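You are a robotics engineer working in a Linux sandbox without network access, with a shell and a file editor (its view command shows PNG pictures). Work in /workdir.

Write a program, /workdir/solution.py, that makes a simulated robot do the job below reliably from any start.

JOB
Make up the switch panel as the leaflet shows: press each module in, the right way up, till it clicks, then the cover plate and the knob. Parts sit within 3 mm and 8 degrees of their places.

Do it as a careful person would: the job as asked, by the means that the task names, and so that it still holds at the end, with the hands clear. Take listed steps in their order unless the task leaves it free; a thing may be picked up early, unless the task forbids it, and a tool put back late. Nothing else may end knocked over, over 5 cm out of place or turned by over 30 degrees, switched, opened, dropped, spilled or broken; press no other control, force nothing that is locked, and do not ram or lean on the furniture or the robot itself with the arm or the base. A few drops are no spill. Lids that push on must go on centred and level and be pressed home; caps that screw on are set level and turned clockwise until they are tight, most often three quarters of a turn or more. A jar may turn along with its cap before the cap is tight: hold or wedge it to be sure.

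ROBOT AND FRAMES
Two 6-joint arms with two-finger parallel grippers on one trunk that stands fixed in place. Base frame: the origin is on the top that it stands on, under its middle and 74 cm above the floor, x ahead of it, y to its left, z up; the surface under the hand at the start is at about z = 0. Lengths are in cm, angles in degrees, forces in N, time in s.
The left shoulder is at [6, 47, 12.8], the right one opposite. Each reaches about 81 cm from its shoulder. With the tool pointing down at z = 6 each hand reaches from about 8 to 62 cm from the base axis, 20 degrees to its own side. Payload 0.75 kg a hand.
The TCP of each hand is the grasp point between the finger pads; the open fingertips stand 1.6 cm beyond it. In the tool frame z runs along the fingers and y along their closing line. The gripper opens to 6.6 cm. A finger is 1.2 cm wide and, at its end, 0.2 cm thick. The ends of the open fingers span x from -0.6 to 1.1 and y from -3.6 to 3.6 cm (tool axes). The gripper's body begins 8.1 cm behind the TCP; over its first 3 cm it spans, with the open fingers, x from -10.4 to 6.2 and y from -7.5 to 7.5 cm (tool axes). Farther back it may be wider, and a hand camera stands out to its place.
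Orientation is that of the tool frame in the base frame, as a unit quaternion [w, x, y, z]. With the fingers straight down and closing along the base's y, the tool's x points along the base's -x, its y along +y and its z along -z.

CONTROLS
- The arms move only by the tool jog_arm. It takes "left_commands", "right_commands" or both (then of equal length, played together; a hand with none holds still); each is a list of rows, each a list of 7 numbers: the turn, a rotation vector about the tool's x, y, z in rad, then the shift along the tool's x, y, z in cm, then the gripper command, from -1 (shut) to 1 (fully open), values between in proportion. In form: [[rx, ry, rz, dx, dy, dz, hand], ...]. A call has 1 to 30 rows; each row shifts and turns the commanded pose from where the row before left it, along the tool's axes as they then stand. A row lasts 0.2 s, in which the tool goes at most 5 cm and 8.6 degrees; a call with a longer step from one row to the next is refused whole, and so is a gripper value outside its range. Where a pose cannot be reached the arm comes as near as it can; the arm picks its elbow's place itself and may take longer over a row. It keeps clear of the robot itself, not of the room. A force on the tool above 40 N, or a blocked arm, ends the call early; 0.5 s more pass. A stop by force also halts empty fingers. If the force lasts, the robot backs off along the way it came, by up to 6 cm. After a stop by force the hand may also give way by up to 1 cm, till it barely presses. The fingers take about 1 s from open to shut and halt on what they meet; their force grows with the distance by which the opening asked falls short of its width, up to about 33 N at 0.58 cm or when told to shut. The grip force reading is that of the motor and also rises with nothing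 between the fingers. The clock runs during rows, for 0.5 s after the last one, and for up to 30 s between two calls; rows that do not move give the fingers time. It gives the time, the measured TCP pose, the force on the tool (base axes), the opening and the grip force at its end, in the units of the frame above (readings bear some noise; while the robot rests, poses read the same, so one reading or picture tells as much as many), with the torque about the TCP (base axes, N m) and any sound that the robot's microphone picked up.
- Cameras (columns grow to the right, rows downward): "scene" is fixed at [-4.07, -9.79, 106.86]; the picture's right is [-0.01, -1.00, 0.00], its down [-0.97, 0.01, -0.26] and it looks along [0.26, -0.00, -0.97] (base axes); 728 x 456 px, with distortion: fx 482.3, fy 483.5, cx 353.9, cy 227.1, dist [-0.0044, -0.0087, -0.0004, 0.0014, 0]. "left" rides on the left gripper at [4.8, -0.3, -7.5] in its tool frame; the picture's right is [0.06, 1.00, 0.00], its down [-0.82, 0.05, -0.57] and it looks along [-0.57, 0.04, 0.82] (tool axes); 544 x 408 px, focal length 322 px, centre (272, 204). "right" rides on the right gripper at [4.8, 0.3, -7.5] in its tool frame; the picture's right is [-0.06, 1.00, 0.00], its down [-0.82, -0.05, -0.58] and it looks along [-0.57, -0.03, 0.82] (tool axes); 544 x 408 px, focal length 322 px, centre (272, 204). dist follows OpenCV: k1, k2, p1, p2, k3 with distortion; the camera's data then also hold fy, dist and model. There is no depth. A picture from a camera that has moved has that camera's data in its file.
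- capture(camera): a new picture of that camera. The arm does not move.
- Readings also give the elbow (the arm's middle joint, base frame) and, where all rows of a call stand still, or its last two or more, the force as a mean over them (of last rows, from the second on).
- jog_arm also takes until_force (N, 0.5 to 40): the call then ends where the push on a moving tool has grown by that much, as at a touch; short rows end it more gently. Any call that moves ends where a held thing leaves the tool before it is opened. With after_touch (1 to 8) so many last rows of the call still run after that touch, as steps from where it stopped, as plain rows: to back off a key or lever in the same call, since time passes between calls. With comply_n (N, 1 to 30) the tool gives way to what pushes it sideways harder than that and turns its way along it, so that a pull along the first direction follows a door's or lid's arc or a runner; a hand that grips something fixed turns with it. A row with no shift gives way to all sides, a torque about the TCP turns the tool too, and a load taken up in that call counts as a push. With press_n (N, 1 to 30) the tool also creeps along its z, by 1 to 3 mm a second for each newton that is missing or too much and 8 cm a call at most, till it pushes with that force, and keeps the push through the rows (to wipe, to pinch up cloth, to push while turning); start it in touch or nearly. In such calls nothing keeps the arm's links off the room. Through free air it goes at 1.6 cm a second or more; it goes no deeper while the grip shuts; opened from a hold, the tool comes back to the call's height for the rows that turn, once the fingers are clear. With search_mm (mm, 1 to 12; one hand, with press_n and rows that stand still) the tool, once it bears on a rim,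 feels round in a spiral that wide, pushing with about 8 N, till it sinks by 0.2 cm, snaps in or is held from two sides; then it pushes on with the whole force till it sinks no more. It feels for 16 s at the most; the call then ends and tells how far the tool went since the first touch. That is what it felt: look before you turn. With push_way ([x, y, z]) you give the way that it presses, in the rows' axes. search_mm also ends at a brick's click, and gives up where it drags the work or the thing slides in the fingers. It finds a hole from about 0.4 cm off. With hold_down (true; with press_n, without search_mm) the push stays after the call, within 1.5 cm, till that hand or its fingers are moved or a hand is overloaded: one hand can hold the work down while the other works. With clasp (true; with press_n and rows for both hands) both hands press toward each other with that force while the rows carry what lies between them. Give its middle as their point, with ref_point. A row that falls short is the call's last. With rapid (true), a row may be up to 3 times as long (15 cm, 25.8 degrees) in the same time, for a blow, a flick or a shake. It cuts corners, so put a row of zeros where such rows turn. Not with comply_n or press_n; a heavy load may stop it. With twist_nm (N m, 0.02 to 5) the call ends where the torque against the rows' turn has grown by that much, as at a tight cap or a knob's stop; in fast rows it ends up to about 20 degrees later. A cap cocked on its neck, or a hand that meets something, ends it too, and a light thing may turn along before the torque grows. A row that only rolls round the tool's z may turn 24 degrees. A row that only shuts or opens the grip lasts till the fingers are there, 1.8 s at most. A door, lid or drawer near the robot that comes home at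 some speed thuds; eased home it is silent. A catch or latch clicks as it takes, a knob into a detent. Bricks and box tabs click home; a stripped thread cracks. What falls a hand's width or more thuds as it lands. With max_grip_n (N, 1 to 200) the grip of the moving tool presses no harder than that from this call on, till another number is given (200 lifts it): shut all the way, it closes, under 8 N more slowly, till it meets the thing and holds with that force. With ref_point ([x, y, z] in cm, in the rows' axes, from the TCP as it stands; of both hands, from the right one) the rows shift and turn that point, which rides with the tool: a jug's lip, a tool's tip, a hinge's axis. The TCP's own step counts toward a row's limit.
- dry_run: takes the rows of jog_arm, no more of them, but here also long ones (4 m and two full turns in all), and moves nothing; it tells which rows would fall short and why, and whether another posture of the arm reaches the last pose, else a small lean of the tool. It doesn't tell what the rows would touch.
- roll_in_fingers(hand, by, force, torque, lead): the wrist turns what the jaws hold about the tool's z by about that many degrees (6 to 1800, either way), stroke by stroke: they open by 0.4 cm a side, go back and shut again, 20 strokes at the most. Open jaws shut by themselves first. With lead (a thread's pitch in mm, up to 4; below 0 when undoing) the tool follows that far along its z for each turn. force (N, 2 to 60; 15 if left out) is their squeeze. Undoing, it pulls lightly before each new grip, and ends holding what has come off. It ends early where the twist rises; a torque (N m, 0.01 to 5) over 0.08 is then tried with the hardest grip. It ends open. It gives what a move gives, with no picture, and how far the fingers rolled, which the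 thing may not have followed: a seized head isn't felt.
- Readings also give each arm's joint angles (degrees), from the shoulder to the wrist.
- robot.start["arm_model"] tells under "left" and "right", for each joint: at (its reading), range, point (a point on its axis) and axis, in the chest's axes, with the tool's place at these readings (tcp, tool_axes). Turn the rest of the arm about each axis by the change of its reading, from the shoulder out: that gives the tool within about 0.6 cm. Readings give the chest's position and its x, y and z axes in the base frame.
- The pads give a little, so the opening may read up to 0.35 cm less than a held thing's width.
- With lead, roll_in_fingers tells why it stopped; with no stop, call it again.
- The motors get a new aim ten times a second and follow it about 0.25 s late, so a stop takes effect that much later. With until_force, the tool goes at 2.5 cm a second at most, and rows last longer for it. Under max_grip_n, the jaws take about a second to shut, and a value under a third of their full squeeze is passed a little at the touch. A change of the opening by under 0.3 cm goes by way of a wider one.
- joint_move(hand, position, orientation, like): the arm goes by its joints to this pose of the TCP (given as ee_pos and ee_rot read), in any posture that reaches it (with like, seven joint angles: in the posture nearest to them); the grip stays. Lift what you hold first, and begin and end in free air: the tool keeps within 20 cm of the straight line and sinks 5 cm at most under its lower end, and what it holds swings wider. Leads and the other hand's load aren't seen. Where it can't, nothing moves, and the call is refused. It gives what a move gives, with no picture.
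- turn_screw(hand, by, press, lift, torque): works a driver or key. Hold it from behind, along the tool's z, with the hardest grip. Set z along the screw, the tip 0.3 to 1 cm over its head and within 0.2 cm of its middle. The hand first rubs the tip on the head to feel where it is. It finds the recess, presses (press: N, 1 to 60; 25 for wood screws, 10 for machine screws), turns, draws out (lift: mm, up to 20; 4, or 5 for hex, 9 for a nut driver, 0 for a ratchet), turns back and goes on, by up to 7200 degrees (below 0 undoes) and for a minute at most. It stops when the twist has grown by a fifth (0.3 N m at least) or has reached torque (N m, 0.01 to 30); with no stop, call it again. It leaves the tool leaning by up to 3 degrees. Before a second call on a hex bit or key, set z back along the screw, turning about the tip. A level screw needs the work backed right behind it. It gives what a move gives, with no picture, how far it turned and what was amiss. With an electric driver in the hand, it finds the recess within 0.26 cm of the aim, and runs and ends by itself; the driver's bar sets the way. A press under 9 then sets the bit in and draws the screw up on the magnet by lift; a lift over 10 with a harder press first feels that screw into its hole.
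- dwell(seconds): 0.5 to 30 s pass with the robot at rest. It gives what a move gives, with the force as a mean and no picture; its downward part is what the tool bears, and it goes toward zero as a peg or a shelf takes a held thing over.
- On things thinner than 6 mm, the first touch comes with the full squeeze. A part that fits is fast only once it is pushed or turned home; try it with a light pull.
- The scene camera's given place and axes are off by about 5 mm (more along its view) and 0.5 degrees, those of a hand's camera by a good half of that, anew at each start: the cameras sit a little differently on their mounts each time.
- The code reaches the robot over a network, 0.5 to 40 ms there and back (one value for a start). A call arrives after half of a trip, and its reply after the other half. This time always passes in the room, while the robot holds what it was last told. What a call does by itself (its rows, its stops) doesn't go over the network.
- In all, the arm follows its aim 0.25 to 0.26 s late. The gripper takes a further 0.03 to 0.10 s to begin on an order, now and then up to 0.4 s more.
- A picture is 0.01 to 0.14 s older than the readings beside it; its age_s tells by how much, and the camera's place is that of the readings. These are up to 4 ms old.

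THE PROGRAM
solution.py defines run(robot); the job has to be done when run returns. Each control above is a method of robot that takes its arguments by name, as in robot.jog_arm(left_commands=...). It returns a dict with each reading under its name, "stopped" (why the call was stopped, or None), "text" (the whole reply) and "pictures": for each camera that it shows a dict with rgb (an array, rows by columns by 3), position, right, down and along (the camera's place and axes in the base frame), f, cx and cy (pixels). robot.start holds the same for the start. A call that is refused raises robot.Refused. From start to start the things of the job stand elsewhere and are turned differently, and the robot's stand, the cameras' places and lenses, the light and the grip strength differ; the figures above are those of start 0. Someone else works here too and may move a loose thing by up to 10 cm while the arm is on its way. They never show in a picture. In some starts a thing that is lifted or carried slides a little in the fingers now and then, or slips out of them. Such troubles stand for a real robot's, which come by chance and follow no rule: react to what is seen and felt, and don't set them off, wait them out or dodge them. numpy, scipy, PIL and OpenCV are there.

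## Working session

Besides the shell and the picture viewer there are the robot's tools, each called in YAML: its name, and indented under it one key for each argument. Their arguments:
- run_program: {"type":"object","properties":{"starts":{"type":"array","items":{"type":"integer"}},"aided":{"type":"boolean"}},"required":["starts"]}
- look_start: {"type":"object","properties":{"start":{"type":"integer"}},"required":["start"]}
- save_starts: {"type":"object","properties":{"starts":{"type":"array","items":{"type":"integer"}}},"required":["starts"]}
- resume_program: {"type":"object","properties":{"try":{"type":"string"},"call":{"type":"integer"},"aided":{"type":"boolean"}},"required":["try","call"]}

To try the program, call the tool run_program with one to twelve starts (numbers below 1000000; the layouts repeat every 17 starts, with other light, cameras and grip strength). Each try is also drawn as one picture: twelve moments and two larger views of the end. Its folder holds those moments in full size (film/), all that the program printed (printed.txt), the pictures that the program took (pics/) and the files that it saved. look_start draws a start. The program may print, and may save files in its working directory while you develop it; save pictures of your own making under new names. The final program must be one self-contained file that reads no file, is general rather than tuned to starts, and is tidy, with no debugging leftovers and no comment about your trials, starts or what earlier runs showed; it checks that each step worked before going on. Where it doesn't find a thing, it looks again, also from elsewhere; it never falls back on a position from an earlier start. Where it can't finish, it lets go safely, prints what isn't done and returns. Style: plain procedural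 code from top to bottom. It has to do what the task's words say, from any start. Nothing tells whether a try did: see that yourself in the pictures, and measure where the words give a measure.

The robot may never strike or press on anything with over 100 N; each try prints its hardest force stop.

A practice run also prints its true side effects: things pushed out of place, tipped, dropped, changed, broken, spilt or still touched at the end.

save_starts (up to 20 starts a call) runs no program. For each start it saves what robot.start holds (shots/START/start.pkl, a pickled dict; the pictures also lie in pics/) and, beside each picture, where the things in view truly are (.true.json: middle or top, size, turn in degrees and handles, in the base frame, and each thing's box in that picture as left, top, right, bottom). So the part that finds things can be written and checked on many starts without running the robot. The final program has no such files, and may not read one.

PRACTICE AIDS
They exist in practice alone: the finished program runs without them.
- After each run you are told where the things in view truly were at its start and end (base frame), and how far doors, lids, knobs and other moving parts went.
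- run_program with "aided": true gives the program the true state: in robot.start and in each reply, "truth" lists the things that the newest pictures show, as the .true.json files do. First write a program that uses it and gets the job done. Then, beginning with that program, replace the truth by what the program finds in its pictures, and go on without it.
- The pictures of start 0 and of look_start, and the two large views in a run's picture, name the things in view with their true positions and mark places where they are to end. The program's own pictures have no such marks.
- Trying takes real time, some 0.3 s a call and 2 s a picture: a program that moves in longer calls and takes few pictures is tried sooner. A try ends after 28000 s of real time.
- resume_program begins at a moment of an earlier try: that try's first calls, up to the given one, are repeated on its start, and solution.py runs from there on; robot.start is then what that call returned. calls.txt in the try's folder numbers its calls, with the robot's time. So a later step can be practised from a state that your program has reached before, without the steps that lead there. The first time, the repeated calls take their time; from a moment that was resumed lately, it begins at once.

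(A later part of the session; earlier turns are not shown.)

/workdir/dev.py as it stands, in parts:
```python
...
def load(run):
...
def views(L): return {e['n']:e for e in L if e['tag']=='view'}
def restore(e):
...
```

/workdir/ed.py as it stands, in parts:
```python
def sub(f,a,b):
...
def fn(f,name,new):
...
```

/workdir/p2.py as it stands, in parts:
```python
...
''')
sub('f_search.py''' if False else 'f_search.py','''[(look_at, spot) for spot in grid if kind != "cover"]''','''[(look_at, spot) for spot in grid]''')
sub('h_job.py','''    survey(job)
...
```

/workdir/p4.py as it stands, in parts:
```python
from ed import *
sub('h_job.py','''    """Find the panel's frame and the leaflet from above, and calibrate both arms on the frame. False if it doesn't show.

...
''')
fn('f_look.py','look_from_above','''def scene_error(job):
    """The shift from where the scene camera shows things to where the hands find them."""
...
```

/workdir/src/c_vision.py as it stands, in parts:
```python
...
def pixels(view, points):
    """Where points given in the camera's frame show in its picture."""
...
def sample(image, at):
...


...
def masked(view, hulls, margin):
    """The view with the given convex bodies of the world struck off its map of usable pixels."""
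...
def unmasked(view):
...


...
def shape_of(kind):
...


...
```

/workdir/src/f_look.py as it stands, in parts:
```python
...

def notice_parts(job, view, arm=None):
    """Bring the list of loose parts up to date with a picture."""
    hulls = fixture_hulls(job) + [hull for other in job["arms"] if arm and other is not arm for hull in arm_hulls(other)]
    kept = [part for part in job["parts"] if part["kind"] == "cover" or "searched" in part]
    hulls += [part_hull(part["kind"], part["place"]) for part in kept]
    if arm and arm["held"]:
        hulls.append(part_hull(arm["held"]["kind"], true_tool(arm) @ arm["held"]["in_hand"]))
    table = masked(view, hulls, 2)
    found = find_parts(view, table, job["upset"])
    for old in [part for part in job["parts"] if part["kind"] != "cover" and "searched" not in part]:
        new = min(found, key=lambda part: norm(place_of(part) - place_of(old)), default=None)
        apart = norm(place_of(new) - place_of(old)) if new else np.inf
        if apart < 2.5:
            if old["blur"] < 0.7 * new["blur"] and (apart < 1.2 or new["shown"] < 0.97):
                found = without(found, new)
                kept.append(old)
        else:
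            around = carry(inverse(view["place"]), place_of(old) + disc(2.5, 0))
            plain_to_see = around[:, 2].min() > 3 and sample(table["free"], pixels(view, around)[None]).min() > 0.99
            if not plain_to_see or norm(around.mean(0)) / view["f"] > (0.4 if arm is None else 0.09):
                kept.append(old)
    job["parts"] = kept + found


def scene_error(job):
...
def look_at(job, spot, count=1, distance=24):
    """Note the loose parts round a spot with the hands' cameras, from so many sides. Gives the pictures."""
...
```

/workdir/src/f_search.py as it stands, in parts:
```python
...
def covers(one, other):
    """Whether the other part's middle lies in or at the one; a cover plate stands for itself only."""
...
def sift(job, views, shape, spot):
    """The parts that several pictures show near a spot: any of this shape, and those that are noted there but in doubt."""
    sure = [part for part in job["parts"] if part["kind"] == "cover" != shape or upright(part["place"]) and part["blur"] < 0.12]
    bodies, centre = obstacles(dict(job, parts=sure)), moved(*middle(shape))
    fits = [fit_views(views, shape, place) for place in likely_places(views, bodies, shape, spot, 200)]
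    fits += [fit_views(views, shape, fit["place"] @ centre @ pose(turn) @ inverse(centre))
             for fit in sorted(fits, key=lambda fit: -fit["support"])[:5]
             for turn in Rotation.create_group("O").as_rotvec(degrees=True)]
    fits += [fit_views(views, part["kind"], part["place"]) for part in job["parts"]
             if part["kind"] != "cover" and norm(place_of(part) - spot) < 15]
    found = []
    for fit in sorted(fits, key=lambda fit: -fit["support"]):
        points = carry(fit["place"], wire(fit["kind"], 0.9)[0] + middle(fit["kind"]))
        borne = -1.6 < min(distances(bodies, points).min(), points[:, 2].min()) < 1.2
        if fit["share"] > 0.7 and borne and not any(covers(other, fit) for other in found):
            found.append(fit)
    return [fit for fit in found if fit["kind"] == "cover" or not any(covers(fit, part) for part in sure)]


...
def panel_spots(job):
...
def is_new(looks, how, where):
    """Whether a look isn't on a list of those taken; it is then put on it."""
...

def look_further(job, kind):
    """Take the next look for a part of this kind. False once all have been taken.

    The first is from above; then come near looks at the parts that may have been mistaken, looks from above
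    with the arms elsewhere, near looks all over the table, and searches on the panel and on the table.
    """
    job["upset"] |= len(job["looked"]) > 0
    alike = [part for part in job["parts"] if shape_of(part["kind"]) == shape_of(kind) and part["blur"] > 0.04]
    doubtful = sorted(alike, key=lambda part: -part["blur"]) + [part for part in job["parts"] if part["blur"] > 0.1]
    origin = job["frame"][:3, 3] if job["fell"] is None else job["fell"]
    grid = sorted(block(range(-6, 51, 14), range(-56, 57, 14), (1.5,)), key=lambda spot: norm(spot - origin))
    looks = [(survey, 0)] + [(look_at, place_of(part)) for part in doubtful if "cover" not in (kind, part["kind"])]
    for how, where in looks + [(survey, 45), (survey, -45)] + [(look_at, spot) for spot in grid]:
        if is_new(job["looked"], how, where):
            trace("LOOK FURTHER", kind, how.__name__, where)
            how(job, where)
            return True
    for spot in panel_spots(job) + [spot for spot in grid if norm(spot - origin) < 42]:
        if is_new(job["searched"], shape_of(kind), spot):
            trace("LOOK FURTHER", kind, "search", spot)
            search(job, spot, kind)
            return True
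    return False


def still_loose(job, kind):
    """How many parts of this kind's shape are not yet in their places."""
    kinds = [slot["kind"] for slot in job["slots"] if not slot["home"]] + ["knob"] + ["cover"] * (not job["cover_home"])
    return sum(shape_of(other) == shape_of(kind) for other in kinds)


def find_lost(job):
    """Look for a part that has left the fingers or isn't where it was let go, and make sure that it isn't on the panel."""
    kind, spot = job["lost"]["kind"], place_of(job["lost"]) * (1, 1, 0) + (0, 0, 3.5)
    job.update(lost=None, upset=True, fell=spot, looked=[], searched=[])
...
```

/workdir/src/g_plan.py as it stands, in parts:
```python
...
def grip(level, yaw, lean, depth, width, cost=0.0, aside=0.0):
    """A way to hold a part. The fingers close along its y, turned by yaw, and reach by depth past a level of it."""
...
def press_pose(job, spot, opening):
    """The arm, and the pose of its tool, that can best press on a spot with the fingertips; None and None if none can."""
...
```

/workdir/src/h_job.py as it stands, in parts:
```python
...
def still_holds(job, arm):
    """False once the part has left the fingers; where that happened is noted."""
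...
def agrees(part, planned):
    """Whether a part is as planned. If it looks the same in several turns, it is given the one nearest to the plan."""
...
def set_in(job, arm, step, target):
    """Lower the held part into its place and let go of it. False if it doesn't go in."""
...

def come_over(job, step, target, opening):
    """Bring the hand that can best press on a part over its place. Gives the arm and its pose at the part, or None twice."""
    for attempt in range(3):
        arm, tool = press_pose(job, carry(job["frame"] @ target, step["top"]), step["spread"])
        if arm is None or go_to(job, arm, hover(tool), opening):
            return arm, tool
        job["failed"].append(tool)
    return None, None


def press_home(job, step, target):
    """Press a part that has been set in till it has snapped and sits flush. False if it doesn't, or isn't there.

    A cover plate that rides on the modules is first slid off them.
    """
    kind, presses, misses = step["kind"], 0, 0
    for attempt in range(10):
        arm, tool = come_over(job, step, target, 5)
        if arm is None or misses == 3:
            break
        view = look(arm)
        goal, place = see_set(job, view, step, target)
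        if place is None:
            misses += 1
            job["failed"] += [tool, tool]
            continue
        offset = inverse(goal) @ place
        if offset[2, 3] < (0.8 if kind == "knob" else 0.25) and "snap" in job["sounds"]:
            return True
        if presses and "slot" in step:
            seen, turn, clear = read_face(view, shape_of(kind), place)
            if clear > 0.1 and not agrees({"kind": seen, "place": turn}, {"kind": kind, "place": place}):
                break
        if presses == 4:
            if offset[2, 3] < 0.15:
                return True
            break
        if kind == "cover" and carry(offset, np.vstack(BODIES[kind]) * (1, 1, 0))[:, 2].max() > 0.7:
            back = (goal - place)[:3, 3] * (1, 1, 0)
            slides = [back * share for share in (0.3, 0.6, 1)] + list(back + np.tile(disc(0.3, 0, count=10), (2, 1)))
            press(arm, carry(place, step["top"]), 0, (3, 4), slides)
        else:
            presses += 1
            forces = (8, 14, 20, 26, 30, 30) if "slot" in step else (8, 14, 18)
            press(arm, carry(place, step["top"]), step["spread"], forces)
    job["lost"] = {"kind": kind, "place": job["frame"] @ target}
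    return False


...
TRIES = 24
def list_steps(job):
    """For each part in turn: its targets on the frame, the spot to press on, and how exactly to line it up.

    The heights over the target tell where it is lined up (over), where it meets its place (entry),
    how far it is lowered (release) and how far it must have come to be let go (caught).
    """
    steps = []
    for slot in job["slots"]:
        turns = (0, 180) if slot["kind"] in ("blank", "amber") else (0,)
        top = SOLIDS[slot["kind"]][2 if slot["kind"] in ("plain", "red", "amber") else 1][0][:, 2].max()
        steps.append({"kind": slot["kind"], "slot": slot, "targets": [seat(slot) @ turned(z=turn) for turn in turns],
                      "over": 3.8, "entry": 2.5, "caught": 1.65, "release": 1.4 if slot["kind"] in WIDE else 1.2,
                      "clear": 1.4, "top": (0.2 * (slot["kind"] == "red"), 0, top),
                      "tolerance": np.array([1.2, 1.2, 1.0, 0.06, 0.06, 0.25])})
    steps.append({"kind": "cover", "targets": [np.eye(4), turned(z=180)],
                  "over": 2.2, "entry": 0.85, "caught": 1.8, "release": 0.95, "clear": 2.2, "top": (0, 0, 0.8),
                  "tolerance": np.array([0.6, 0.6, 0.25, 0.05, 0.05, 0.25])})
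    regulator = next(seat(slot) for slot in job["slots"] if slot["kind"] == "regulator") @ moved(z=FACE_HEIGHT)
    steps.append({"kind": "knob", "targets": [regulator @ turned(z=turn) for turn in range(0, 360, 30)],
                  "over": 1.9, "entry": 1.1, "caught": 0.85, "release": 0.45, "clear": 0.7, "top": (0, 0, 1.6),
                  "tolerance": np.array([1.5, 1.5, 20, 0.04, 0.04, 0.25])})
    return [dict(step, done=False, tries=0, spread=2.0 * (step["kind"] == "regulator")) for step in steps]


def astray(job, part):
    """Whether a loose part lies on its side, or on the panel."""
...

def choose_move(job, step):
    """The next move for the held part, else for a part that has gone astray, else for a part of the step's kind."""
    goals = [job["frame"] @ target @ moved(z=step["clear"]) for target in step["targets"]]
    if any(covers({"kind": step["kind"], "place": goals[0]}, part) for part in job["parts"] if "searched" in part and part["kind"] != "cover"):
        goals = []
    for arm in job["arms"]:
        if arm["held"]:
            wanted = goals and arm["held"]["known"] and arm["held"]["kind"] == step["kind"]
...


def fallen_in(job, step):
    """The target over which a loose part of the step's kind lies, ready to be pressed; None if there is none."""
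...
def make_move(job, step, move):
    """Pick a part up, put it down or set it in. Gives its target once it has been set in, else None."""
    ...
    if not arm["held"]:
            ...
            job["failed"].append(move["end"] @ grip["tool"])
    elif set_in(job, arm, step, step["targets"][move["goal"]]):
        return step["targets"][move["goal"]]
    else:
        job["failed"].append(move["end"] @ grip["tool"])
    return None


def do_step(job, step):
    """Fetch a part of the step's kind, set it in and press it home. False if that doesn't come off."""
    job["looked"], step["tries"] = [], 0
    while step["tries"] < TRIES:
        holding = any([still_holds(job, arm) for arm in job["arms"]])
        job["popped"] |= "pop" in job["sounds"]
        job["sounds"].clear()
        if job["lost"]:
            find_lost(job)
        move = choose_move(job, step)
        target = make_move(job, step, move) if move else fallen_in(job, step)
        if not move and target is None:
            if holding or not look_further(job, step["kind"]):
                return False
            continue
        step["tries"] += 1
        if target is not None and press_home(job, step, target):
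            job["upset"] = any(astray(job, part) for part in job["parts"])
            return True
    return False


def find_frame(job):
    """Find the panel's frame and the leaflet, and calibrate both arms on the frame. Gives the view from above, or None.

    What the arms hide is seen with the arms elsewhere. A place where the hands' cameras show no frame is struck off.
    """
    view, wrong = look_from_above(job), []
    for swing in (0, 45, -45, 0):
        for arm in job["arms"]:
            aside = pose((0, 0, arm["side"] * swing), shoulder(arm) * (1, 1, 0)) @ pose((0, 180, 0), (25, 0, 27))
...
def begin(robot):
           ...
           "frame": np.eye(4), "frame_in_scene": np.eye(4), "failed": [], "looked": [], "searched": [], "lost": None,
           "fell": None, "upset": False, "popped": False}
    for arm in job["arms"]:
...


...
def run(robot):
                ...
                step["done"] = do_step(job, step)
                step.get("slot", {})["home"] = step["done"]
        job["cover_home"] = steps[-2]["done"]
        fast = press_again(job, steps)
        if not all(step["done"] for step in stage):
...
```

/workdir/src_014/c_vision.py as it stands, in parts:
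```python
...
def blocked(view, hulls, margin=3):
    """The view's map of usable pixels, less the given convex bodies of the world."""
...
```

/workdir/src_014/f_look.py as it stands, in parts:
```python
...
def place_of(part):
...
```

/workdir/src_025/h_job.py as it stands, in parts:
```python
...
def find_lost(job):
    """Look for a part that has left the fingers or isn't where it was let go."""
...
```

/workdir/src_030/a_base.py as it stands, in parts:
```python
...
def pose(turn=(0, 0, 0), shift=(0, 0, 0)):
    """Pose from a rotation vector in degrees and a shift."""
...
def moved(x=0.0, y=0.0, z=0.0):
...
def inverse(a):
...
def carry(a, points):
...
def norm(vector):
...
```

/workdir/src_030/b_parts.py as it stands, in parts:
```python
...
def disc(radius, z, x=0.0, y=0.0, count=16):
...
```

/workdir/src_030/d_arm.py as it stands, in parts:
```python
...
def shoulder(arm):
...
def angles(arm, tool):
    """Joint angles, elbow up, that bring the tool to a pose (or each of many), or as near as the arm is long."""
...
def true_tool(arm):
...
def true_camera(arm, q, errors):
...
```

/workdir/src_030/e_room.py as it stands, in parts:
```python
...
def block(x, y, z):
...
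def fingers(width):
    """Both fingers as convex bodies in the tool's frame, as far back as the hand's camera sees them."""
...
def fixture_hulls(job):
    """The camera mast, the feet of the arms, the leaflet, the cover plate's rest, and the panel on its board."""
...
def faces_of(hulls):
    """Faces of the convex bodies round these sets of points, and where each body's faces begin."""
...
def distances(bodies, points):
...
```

```bash
cd /workdir && rm -rf src_037 && cp -r src src_037 && cat > e80.py <<'EOF'
from ed import *
sub('f_look.py','''def notice_parts(job, view, arm=None):
    """Bring the list of loose parts up to date with a picture."""
''','''TABLE_SPOTS = block(range(-5, 56, 3), range(-60, 61, 3), (1.5,))


def plain_to_see(table, spots, radius):
    """For each spot, whether a picture shows all round it, and from near enough."""
    around = carry(inverse(table["place"]), spots[:, None] + disc(radius, 0))
    near = np.linalg.norm(around.mean(1), axis=1) / table["f"] < (0.4 if "dist" in table else 0.09)
    return near & np.all((around[..., 2] > 3) & (sample(table["free"], pixels(table, around)) > 0.99), axis=1)


def notice_parts(job, view, arm=None):
    """Bring the list of loose parts up to date with a picture, and mark the spots of the table that it shows."""
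''')
sub('f_look.py','''        else:
            around = carry(inverse(view["place"]), place_of(old) + disc(2.5, 0))
            plain_to_see = around[:, 2].min() > 3 and sample(table["free"], pixels(view, around)[None]).min() > 0.99
            if not plain_to_see or norm(around.mean(0)) / view["f"] > (0.4 if arm is None else 0.09):
                kept.append(old)
    job["parts"] = kept + found
''','''        elif not plain_to_see(table, place_of(old)[None], 2.5)[0]:
            kept.append(old)
    job["parts"] = kept + found
    job["seen"] = np.maximum(job["seen"], plain_to_see(table, TABLE_SPOTS, 1.2) * (2 if arm else 1))
''')
fn('f_search.py','look_further','''def look_further(job, kind):
    """Take the next look for a part of this kind. False once all have been taken.

    The first is from above; then come near looks at the parts that may have been mistaken, looks from above with the
    arms elsewhere, near looks all over the table, first where nothing was seen from above, and at last searches.
    """
    if job["looked"]:
        job["upset"] = True
    else:
        job["seen"] = np.where(distances(faces_of(fixture_hulls(job)), TABLE_SPOTS) > 1, 0, 2)
    alike = [part for part in job["parts"] if shape_of(part["kind"]) == shape_of(kind) and part["blur"] > 0.04]
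    doubtful = sorted(alike, key=lambda part: -part["blur"]) + [part for part in job["parts"] if part["blur"] > 0.1]
    looks = [(survey, 0)] + [(look_at, place_of(part)) for part in doubtful if "cover" not in (kind, part["kind"])]
    for how, where in looks + [(survey, 45), (survey, -45)]:
        if is_new(job["looked"], how, where):
            trace("LOOK FURTHER", kind, how.__name__, where)
            how(job, where)
            return True
    origin = job["frame"][:3, 3] if job["fell"] is None else job["fell"]
    unseen = [(norm(spot - origin) + 30 * seen, spot) for spot, seen in zip(TABLE_SPOTS, job["seen"]) if seen < 2]
    if unseen:
        spot = min(unseen, key=lambda option: option[0])[1]
        trace("LOOK FURTHER", kind, "unseen", spot, len(unseen))
        job["seen"][np.linalg.norm(TABLE_SPOTS - spot, axis=1) < 3.5] = 2
        look_at(job, spot)
        return True
    grid = sorted(block(range(-6, 51, 14), range(-56, 57, 14), (1.5,)), key=lambda spot: norm(spot - origin))
    for spot in panel_spots(job) + [spot for spot in grid if norm(spot - origin) < 42]:
        if is_new(job["searched"], shape_of(kind), spot):
            trace("LOOK FURTHER", kind, "search", spot)
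            search(job, spot, kind)
            return True
    return False
''')
sub('f_search.py','if fit["share"] > 0.7 and borne','if fit["share"] > (0.77 if fit["kind"] == "knob" else 0.7) and borne')
sub('h_job.py','''"fell": None, "upset": False,''','''"seen": np.zeros(len(TABLE_SPOTS)), "fell": None, "upset": False,''')
EOF
python3 e80.py && cat > t83.py <<'EOF'
exec(open("dev.py").read())
L=load(sys.argv[1]); V=views(L)
v,job,arm=restore(V[int(sys.argv[2])]); scene=v
job["seen"]=np.zeros(len(TABLE_SPOTS)); job["parts"]=[]; job["looked"]=[]; job["searched"]=[]
hv=[restore(e)[0] for e in V.values() if e["hand"]][0]
def go_to(job,arm,tool,opening=None):
    for o in job["arms"]:
        goal = pose((0, 0, 0), shoulder(o) * (1, 1, 0)) @ pose((0, 180, 0), (25, 0, 27)); o["q"]=angles(o,goal)
    arm["q"]=angles(arm,tool)-arm["errors"][:6]; arm["width"]=6.6; return True
count=[0]; hit=[]
def look(arm):
    count[0]+=1
    view=dict(unmasked(hv),place=true_camera(arm,arm["q"],arm["errors"]))
    view=masked(view,[carry(true_tool(arm), finger) for finger in fingers(arm["width"])],4)
    if plain_to_see(masked(view,fixture_hulls(job),2),np.array([[9.6,35.8,1.0]]),0.8)[0]: hit.append(count[0])
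    return view
def find_parts(*a): return []
def survey(job,swing=0): notice_parts(job,scene)
def search(*a): raise StopIteration
def trace(*a):
    if len(sys.argv)>3: print(count[0],*a)
t=time.time(); k=0
try:
    while look_further(job,"knob"): k+=1
except StopIteration: pass
print("calls",k,"looks",count,"knob seen in",hit,time.time()-t)
EOF
python3 t83.py 037_start100 802 v | head -60; python3 t83.py 037_start202 678; python3 - <<'EOF'
import glob,json,numpy as np
P=[]
for f in glob.glob('/workdir/shots/*/pics/000_scene.true.json'):
    t=json.load(open(f)); t=t if isinstance(t,list) else t.get('things',t)
    for x in t:
        if 'module' in x['name'] or 'knob' in x['name']: P.append((x.get('centre') or x.get('middle'))[:2])
P=np.array(P); print(len(P),P.min(0),P.max(0))
EOF
```

```text
0 LOOK FURTHER knob survey 0
0 LOOK FURTHER knob survey 45
0 LOOK FURTHER knob survey -45
0 LOOK FURTHER knob unseen [16.   6.   1.5] 618
1 LOOK FURTHER knob unseen [40.   6.   1.5] 603
2 LOOK FURTHER knob unseen [28.  -9.   1.5] 585
3 LOOK FURTHER knob unseen [22.  -9.   1.5] 572
4 LOOK FURTHER knob unseen [34.  -9.   1.5] 559
5 LOOK FURTHER knob unseen [16.  15.   1.5] 548
6 LOOK FURTHER knob unseen [40.  15.   1.5] 527
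7 LOOK FURTHER knob unseen [34.  21.   1.5] 515
8 LOOK FURTHER knob unseen [46.   3.   1.5] 499
9 LOOK FURTHER knob unseen [10.  12.   1.5] 497
10 LOOK FURTHER knob unseen [46.  -3.   1.5] 490
11 LOOK FURTHER knob unseen [7.  0.  1.5] 488
12 LOOK FURTHER knob unseen [49.  12.   1.5] 483
13 LOOK FURTHER knob unseen [ 43.  -12.    1.5] 479
14 LOOK FURTHER knob unseen [46.  -9.   1.5] 472
15 LOOK FURTHER knob unseen [ 28.  -18.    1.5] 471
16 LOOK FURTHER knob unseen [4.  6.  1.5] 462
17 LOOK FURTHER knob unseen [ 37.  -18.    1.5] 456
18 LOOK FURTHER knob unseen [ 7.  18.   1.5] 453
19 LOOK FURTHER knob unseen [49.  18.   1.5] 436
20 LOOK FURTHER knob unseen [ 4.  -6.   1.5] 432
21 LOOK FURTHER knob unseen [ 22.  -21.    1.5] 427
22 LOOK FURTHER knob unseen [ 43.  -18.    1.5] 411
23 LOOK FURTHER knob unseen [ 7.  24.   1.5] 405
24 LOOK FURTHER knob unseen [-2.   6.   1.5] 385
25 LOOK FURTHER knob unseen [ 49.  -18.    1.5] 383
26 LOOK FURTHER knob unseen [-2.  -6.   1.5] 381
27 LOOK FURTHER knob unseen [ 7.  30.   1.5] 370
28 LOOK FURTHER knob unseen [ 19.  -27.    1.5] 350
29 LOOK FURTHER knob unseen [55.  27.   1.5] 330
30 LOOK FURTHER knob unseen [ 7.  36.   1.5] 315
31 LOOK FURTHER knob unseen [ 13.  -30.    1.5] 312
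32 LOOK FURTHER knob unseen [16.  42.   1.5] 292
33 LOOK FURTHER knob unseen [ 55.  -24.    1.5] 275
34 LOOK FURTHER knob unseen [ 1.  36.   1.5] 268
35 LOOK FURTHER knob unseen [ 46.  -33.    1.5] 264
36 LOOK FURTHER knob unseen [ -5.  -24.    1.5] 250
37 LOOK FURTHER knob unseen [ 34.  -39.    1.5] 244
38 LOOK FURTHER knob unseen [ 10.  -36.    1.5] 225
39 LOOK FURTHER knob unseen [  4.  -33.    1.5] 211
40 LOOK FURTHER knob unseen [-2.  39.   1.5] 206
41 LOOK FURTHER knob unseen [ 28.  -42.    1.5] 205
42 LOOK FURTHER knob unseen [ 16.  -42.    1.5] 192
43 LOOK FURTHER knob unseen [28.  27.   1.5] 185
44 LOOK FURTHER knob unseen [ -2.  -39.    1.5] 169
45 LOOK FURTHER knob unseen [ 22.  -48.    1.5] 168
46 LOOK FURTHER knob unseen [16.  57.   1.5] 162
47 LOOK FURTHER knob unseen [ 13.  -15.    1.5] 149
48 LOOK FURTHER knob unseen [  7.  -12.    1.5] 144
49 LOOK FURTHER knob unseen [25.  33.   1.5] 141
50 LOOK FURTHER knob unseen [ 1.  57.   1.5] 131
50 LOOK FURTHER knob unseen [-5.  54.   1.5] 128
50 LOOK FURTHER knob unseen [37.  36.   1.5] 126
51 LOOK FURTHER knob unseen [-2.  60.   1.5] 113
51 LOOK FURTHER knob unseen [ 13.  -57.    1.5] 111
52 LOOK FURTHER knob unseen [ 28.  -60.    1.5] 103
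53 LOOK FURTHER knob unseen [  1.  -18.    1.5] 96
calls 75 looks [67] knob seen in [27, 30, 36] 1.7047343254089355
1403 [ -4. -57.] [56.6 43.6]
```

```bash
cd /workdir && cat > e81.py <<'EOF'
from ed import *
sub('f_look.py','block(range(-5, 56, 3)','block(range(-5, 59, 3)')
sub('h_job.py','if clear > 0.1 and not agrees({"kind": seen','if clear > 0.5 and not agrees({"kind": seen')
sub('h_job.py','''        if presses == 4:
            if offset[2, 3] < 0.15:
                return True
            break
''','''        if presses == 4:
            return offset[2, 3] < 0.15
''')
sub('h_job.py','''    job["lost"] = {"kind": kind, "place": job["frame"] @ target}
    return False
''','''    return False
''')
sub('h_job.py','''def choose_move(job, step):
    """The next move for the held part, else for a part that has gone astray, else for a part of the step's kind."""
    goals = [job["frame"] @ target @ moved(z=step["clear"]) for target in step["targets"]]
    if any(covers({"kind": step["kind"], "place": goals[0]}, part) for part in job["parts"] if "searched" in part and part["kind"] != "cover"):
        goals = []
''','''def blocked(job, step):
    """Whether a fallen part lies where the step's part is to go."""
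    goal = {"kind": step["kind"], "place": job["frame"] @ step["targets"][0] @ moved(z=step["clear"])}
    return any(covers(goal, part) for part in job["parts"] if "searched" in part and part["kind"] != "cover")


def choose_move(job, step):
    """The next move for the held part, else for a part that has gone astray, else for a part of the step's kind."""
    goals = [job["frame"] @ target @ moved(z=step["clear"]) for target in step["targets"] if not blocked(job, step)]
''')
sub('h_job.py','''    elif set_in(job, arm, step, step["targets"][move["goal"]]):
        return step["targets"][move["goal"]]
    else:
        job["failed"].append(move["end"] @ grip["tool"])
    return None
''','''    else:
        step["in_doubt"] = "slot" in step
        if set_in(job, arm, step, step["targets"][move["goal"]]):
            return step["targets"][move["goal"]]
        job["failed"].append(move["end"] @ grip["tool"])
    return None
''')
fn('h_job.py','do_step','''def do_step(job, step):
    """Fetch a part of the step's kind, set it in and press it home. False if that doesn't come off.

    After a mishap a module may still be in the slot, so that is looked at again before another one is fetched.
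    """
    job["looked"], step["tries"] = [], 0
    while step["tries"] < TRIES:
        holding = any([still_holds(job, arm) for arm in job["arms"]])
        job["popped"] |= "pop" in job["sounds"]
        job["sounds"].clear()
        if job["lost"]:
            find_lost(job)
        if step["in_doubt"] and not holding and not blocked(job, step):
            step["in_doubt"] = False
            trace("IN DOUBT")
            if press_home(job, step, step["targets"][0]):
                return True
        move = choose_move(job, step)
        target = make_move(job, step, move) if move else fallen_in(job, step)
        if not move and target is None:
            if holding or not look_further(job, step["kind"]):
                return False
            continue
        step["tries"] += 1
        if target is not None:
            if press_home(job, step, target):
                return True
            job["lost"] = {"kind": step["kind"], "place": job["frame"] @ target}
    return False
''')
sub('h_job.py','done=False, tries=0,','done=False, tries=0, in_doubt=False,')
sub('h_job.py','''                step.get("slot", {})["home"] = step["done"]
''','''                step.get("slot", {})["home"] = step["done"]
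                job["upset"] = not step["done"] or any(astray(job, part) for part in job["parts"])
''')
EOF
python3 e81.py && bash build.sh && python3 -c "import solution" && cat resume.py
```

```text
2165 solution.py
import sys,pickle,base64,subprocess
run,n=sys.argv[1],int(sys.argv[2]); subprocess.run(['bash','build.sh'])
e=[e for e in pickle.load(open(f'runs/{run}/log.pkl','rb')) if e['tag']=='view' and e['n']==n][0]
blob=base64.b64encode(pickle.dumps((e['job'],e['arms']))).decode()
open('solution.py','a').write(f'''
import base64
_steps=list_steps
def begin(robot):
    j,a=_pickle.loads(base64.b64decode("{blob}")); job=_pickle.loads(j); job["robot"]=robot; job.setdefault("fell",None); job.setdefault("searched",[]); job["looked"]=[]; job["arms"]=_pickle.loads(a)
    for arm in job["arms"]: arm["robot"]=robot; arm["sounds"]=job["sounds"]
    _STATE["job"]=job; _STATE["n"]={n}
    for arm in job["arms"]: send(arm,[arm["aim"]])
    return job
def list_steps(job):
    return [dict(s, done=bool("slot" in s and s["slot"]["home"] or s["kind"]=="cover" and job["cover_home"])) for s in _steps(job)]
'''+(open(sys.argv[3]).read() if len(sys.argv)>3 else ''))
```

```bash
cd /workdir && cat > e82.py <<'EOF'
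from ed import *
sub('h_job.py','''def come_over(job, step, target, opening):
    """Bring the hand that can best press on a part over its place. Gives the arm and its pose at the part, or None twice."""
    for attempt in range(3):
        arm, tool = press_pose(job, carry(job["frame"] @ target, step["top"]), step["spread"])
''','''def come_over(job, step, target, opening, shunned=()):
    """Bring the hand that can best press on a part over its place. Gives the arm and its pose at the part, or None twice."""
    for attempt in range(3):
        arm, tool = press_pose(dict(job, failed=job["failed"] + 2 * list(shunned)),
                               carry(job["frame"] @ target, step["top"]), step["spread"])
''')
sub('h_job.py','''    kind, presses, misses = step["kind"], 0, 0
    for attempt in range(10):
        arm, tool = come_over(job, step, target, 5)
        if arm is None or misses == 3:
            break
''','''    kind, presses, blind = step["kind"], 0, []
    for attempt in range(10):
        arm, tool = come_over(job, step, target, 5, blind) if len(blind) < 3 else (None, None)
        if arm is None:
            break
''')
sub('h_job.py','''            misses += 1
            job["failed"] += [tool, tool]
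''','''            blind.append(tool)
''')
EOF
python3 e82.py && bash build.sh && python3 -c "import solution" && cat tsum.sh ts2.sh; python3 -c "print([(s,s%17) for s in [228,100,202]+list(range(300,325))])"
```

```text
2165 solution.py
# brief: unusual lines of a run's trace
grep -vE " (extra capture|panel 0\.[6-9]|panel 1|miss|held|track [a-z]+ (0\.[7-9]|1)|face|grasp|width|press |home|sighting|dry|lies (0\.[7-9]|1)|lowered)" runs/$1/trace.txt | grep -v "heard.: .*snap" | cut -c1-${2:-150}
# trace digest: runs of LOOK FURTHER are collapsed
bash tsum.sh $1 ${2:-140} | grep -vE " plan [a-z]+ [0-9.]+ [a-z]+ " | awk '{ if ($3=="LOOK" && ($6=="look_at"||$6=="search")) {k=$5" "$6; if (k!=last) print; else n++; last=k; l=$0} else { if (n) print "     ... " n " more, last " substr(l,1,70); n=0; last=""; print } } END { if (n) print "     ... " n " more, last " substr(l,1,70) }'
[(228, 7), (100, 15), (202, 15), (300, 11), (301, 12), (302, 13), (303, 14), (304, 15), (305, 16), (306, 0), (307, 1), (308, 2), (309, 3), (310, 4), (311, 5), (312, 6), (313, 7), (314, 8), (315, 9), (316, 10), (317, 11), (318, 12), (319, 13), (320, 14), (321, 15), (322, 16), (323, 0), (324, 1)]
```

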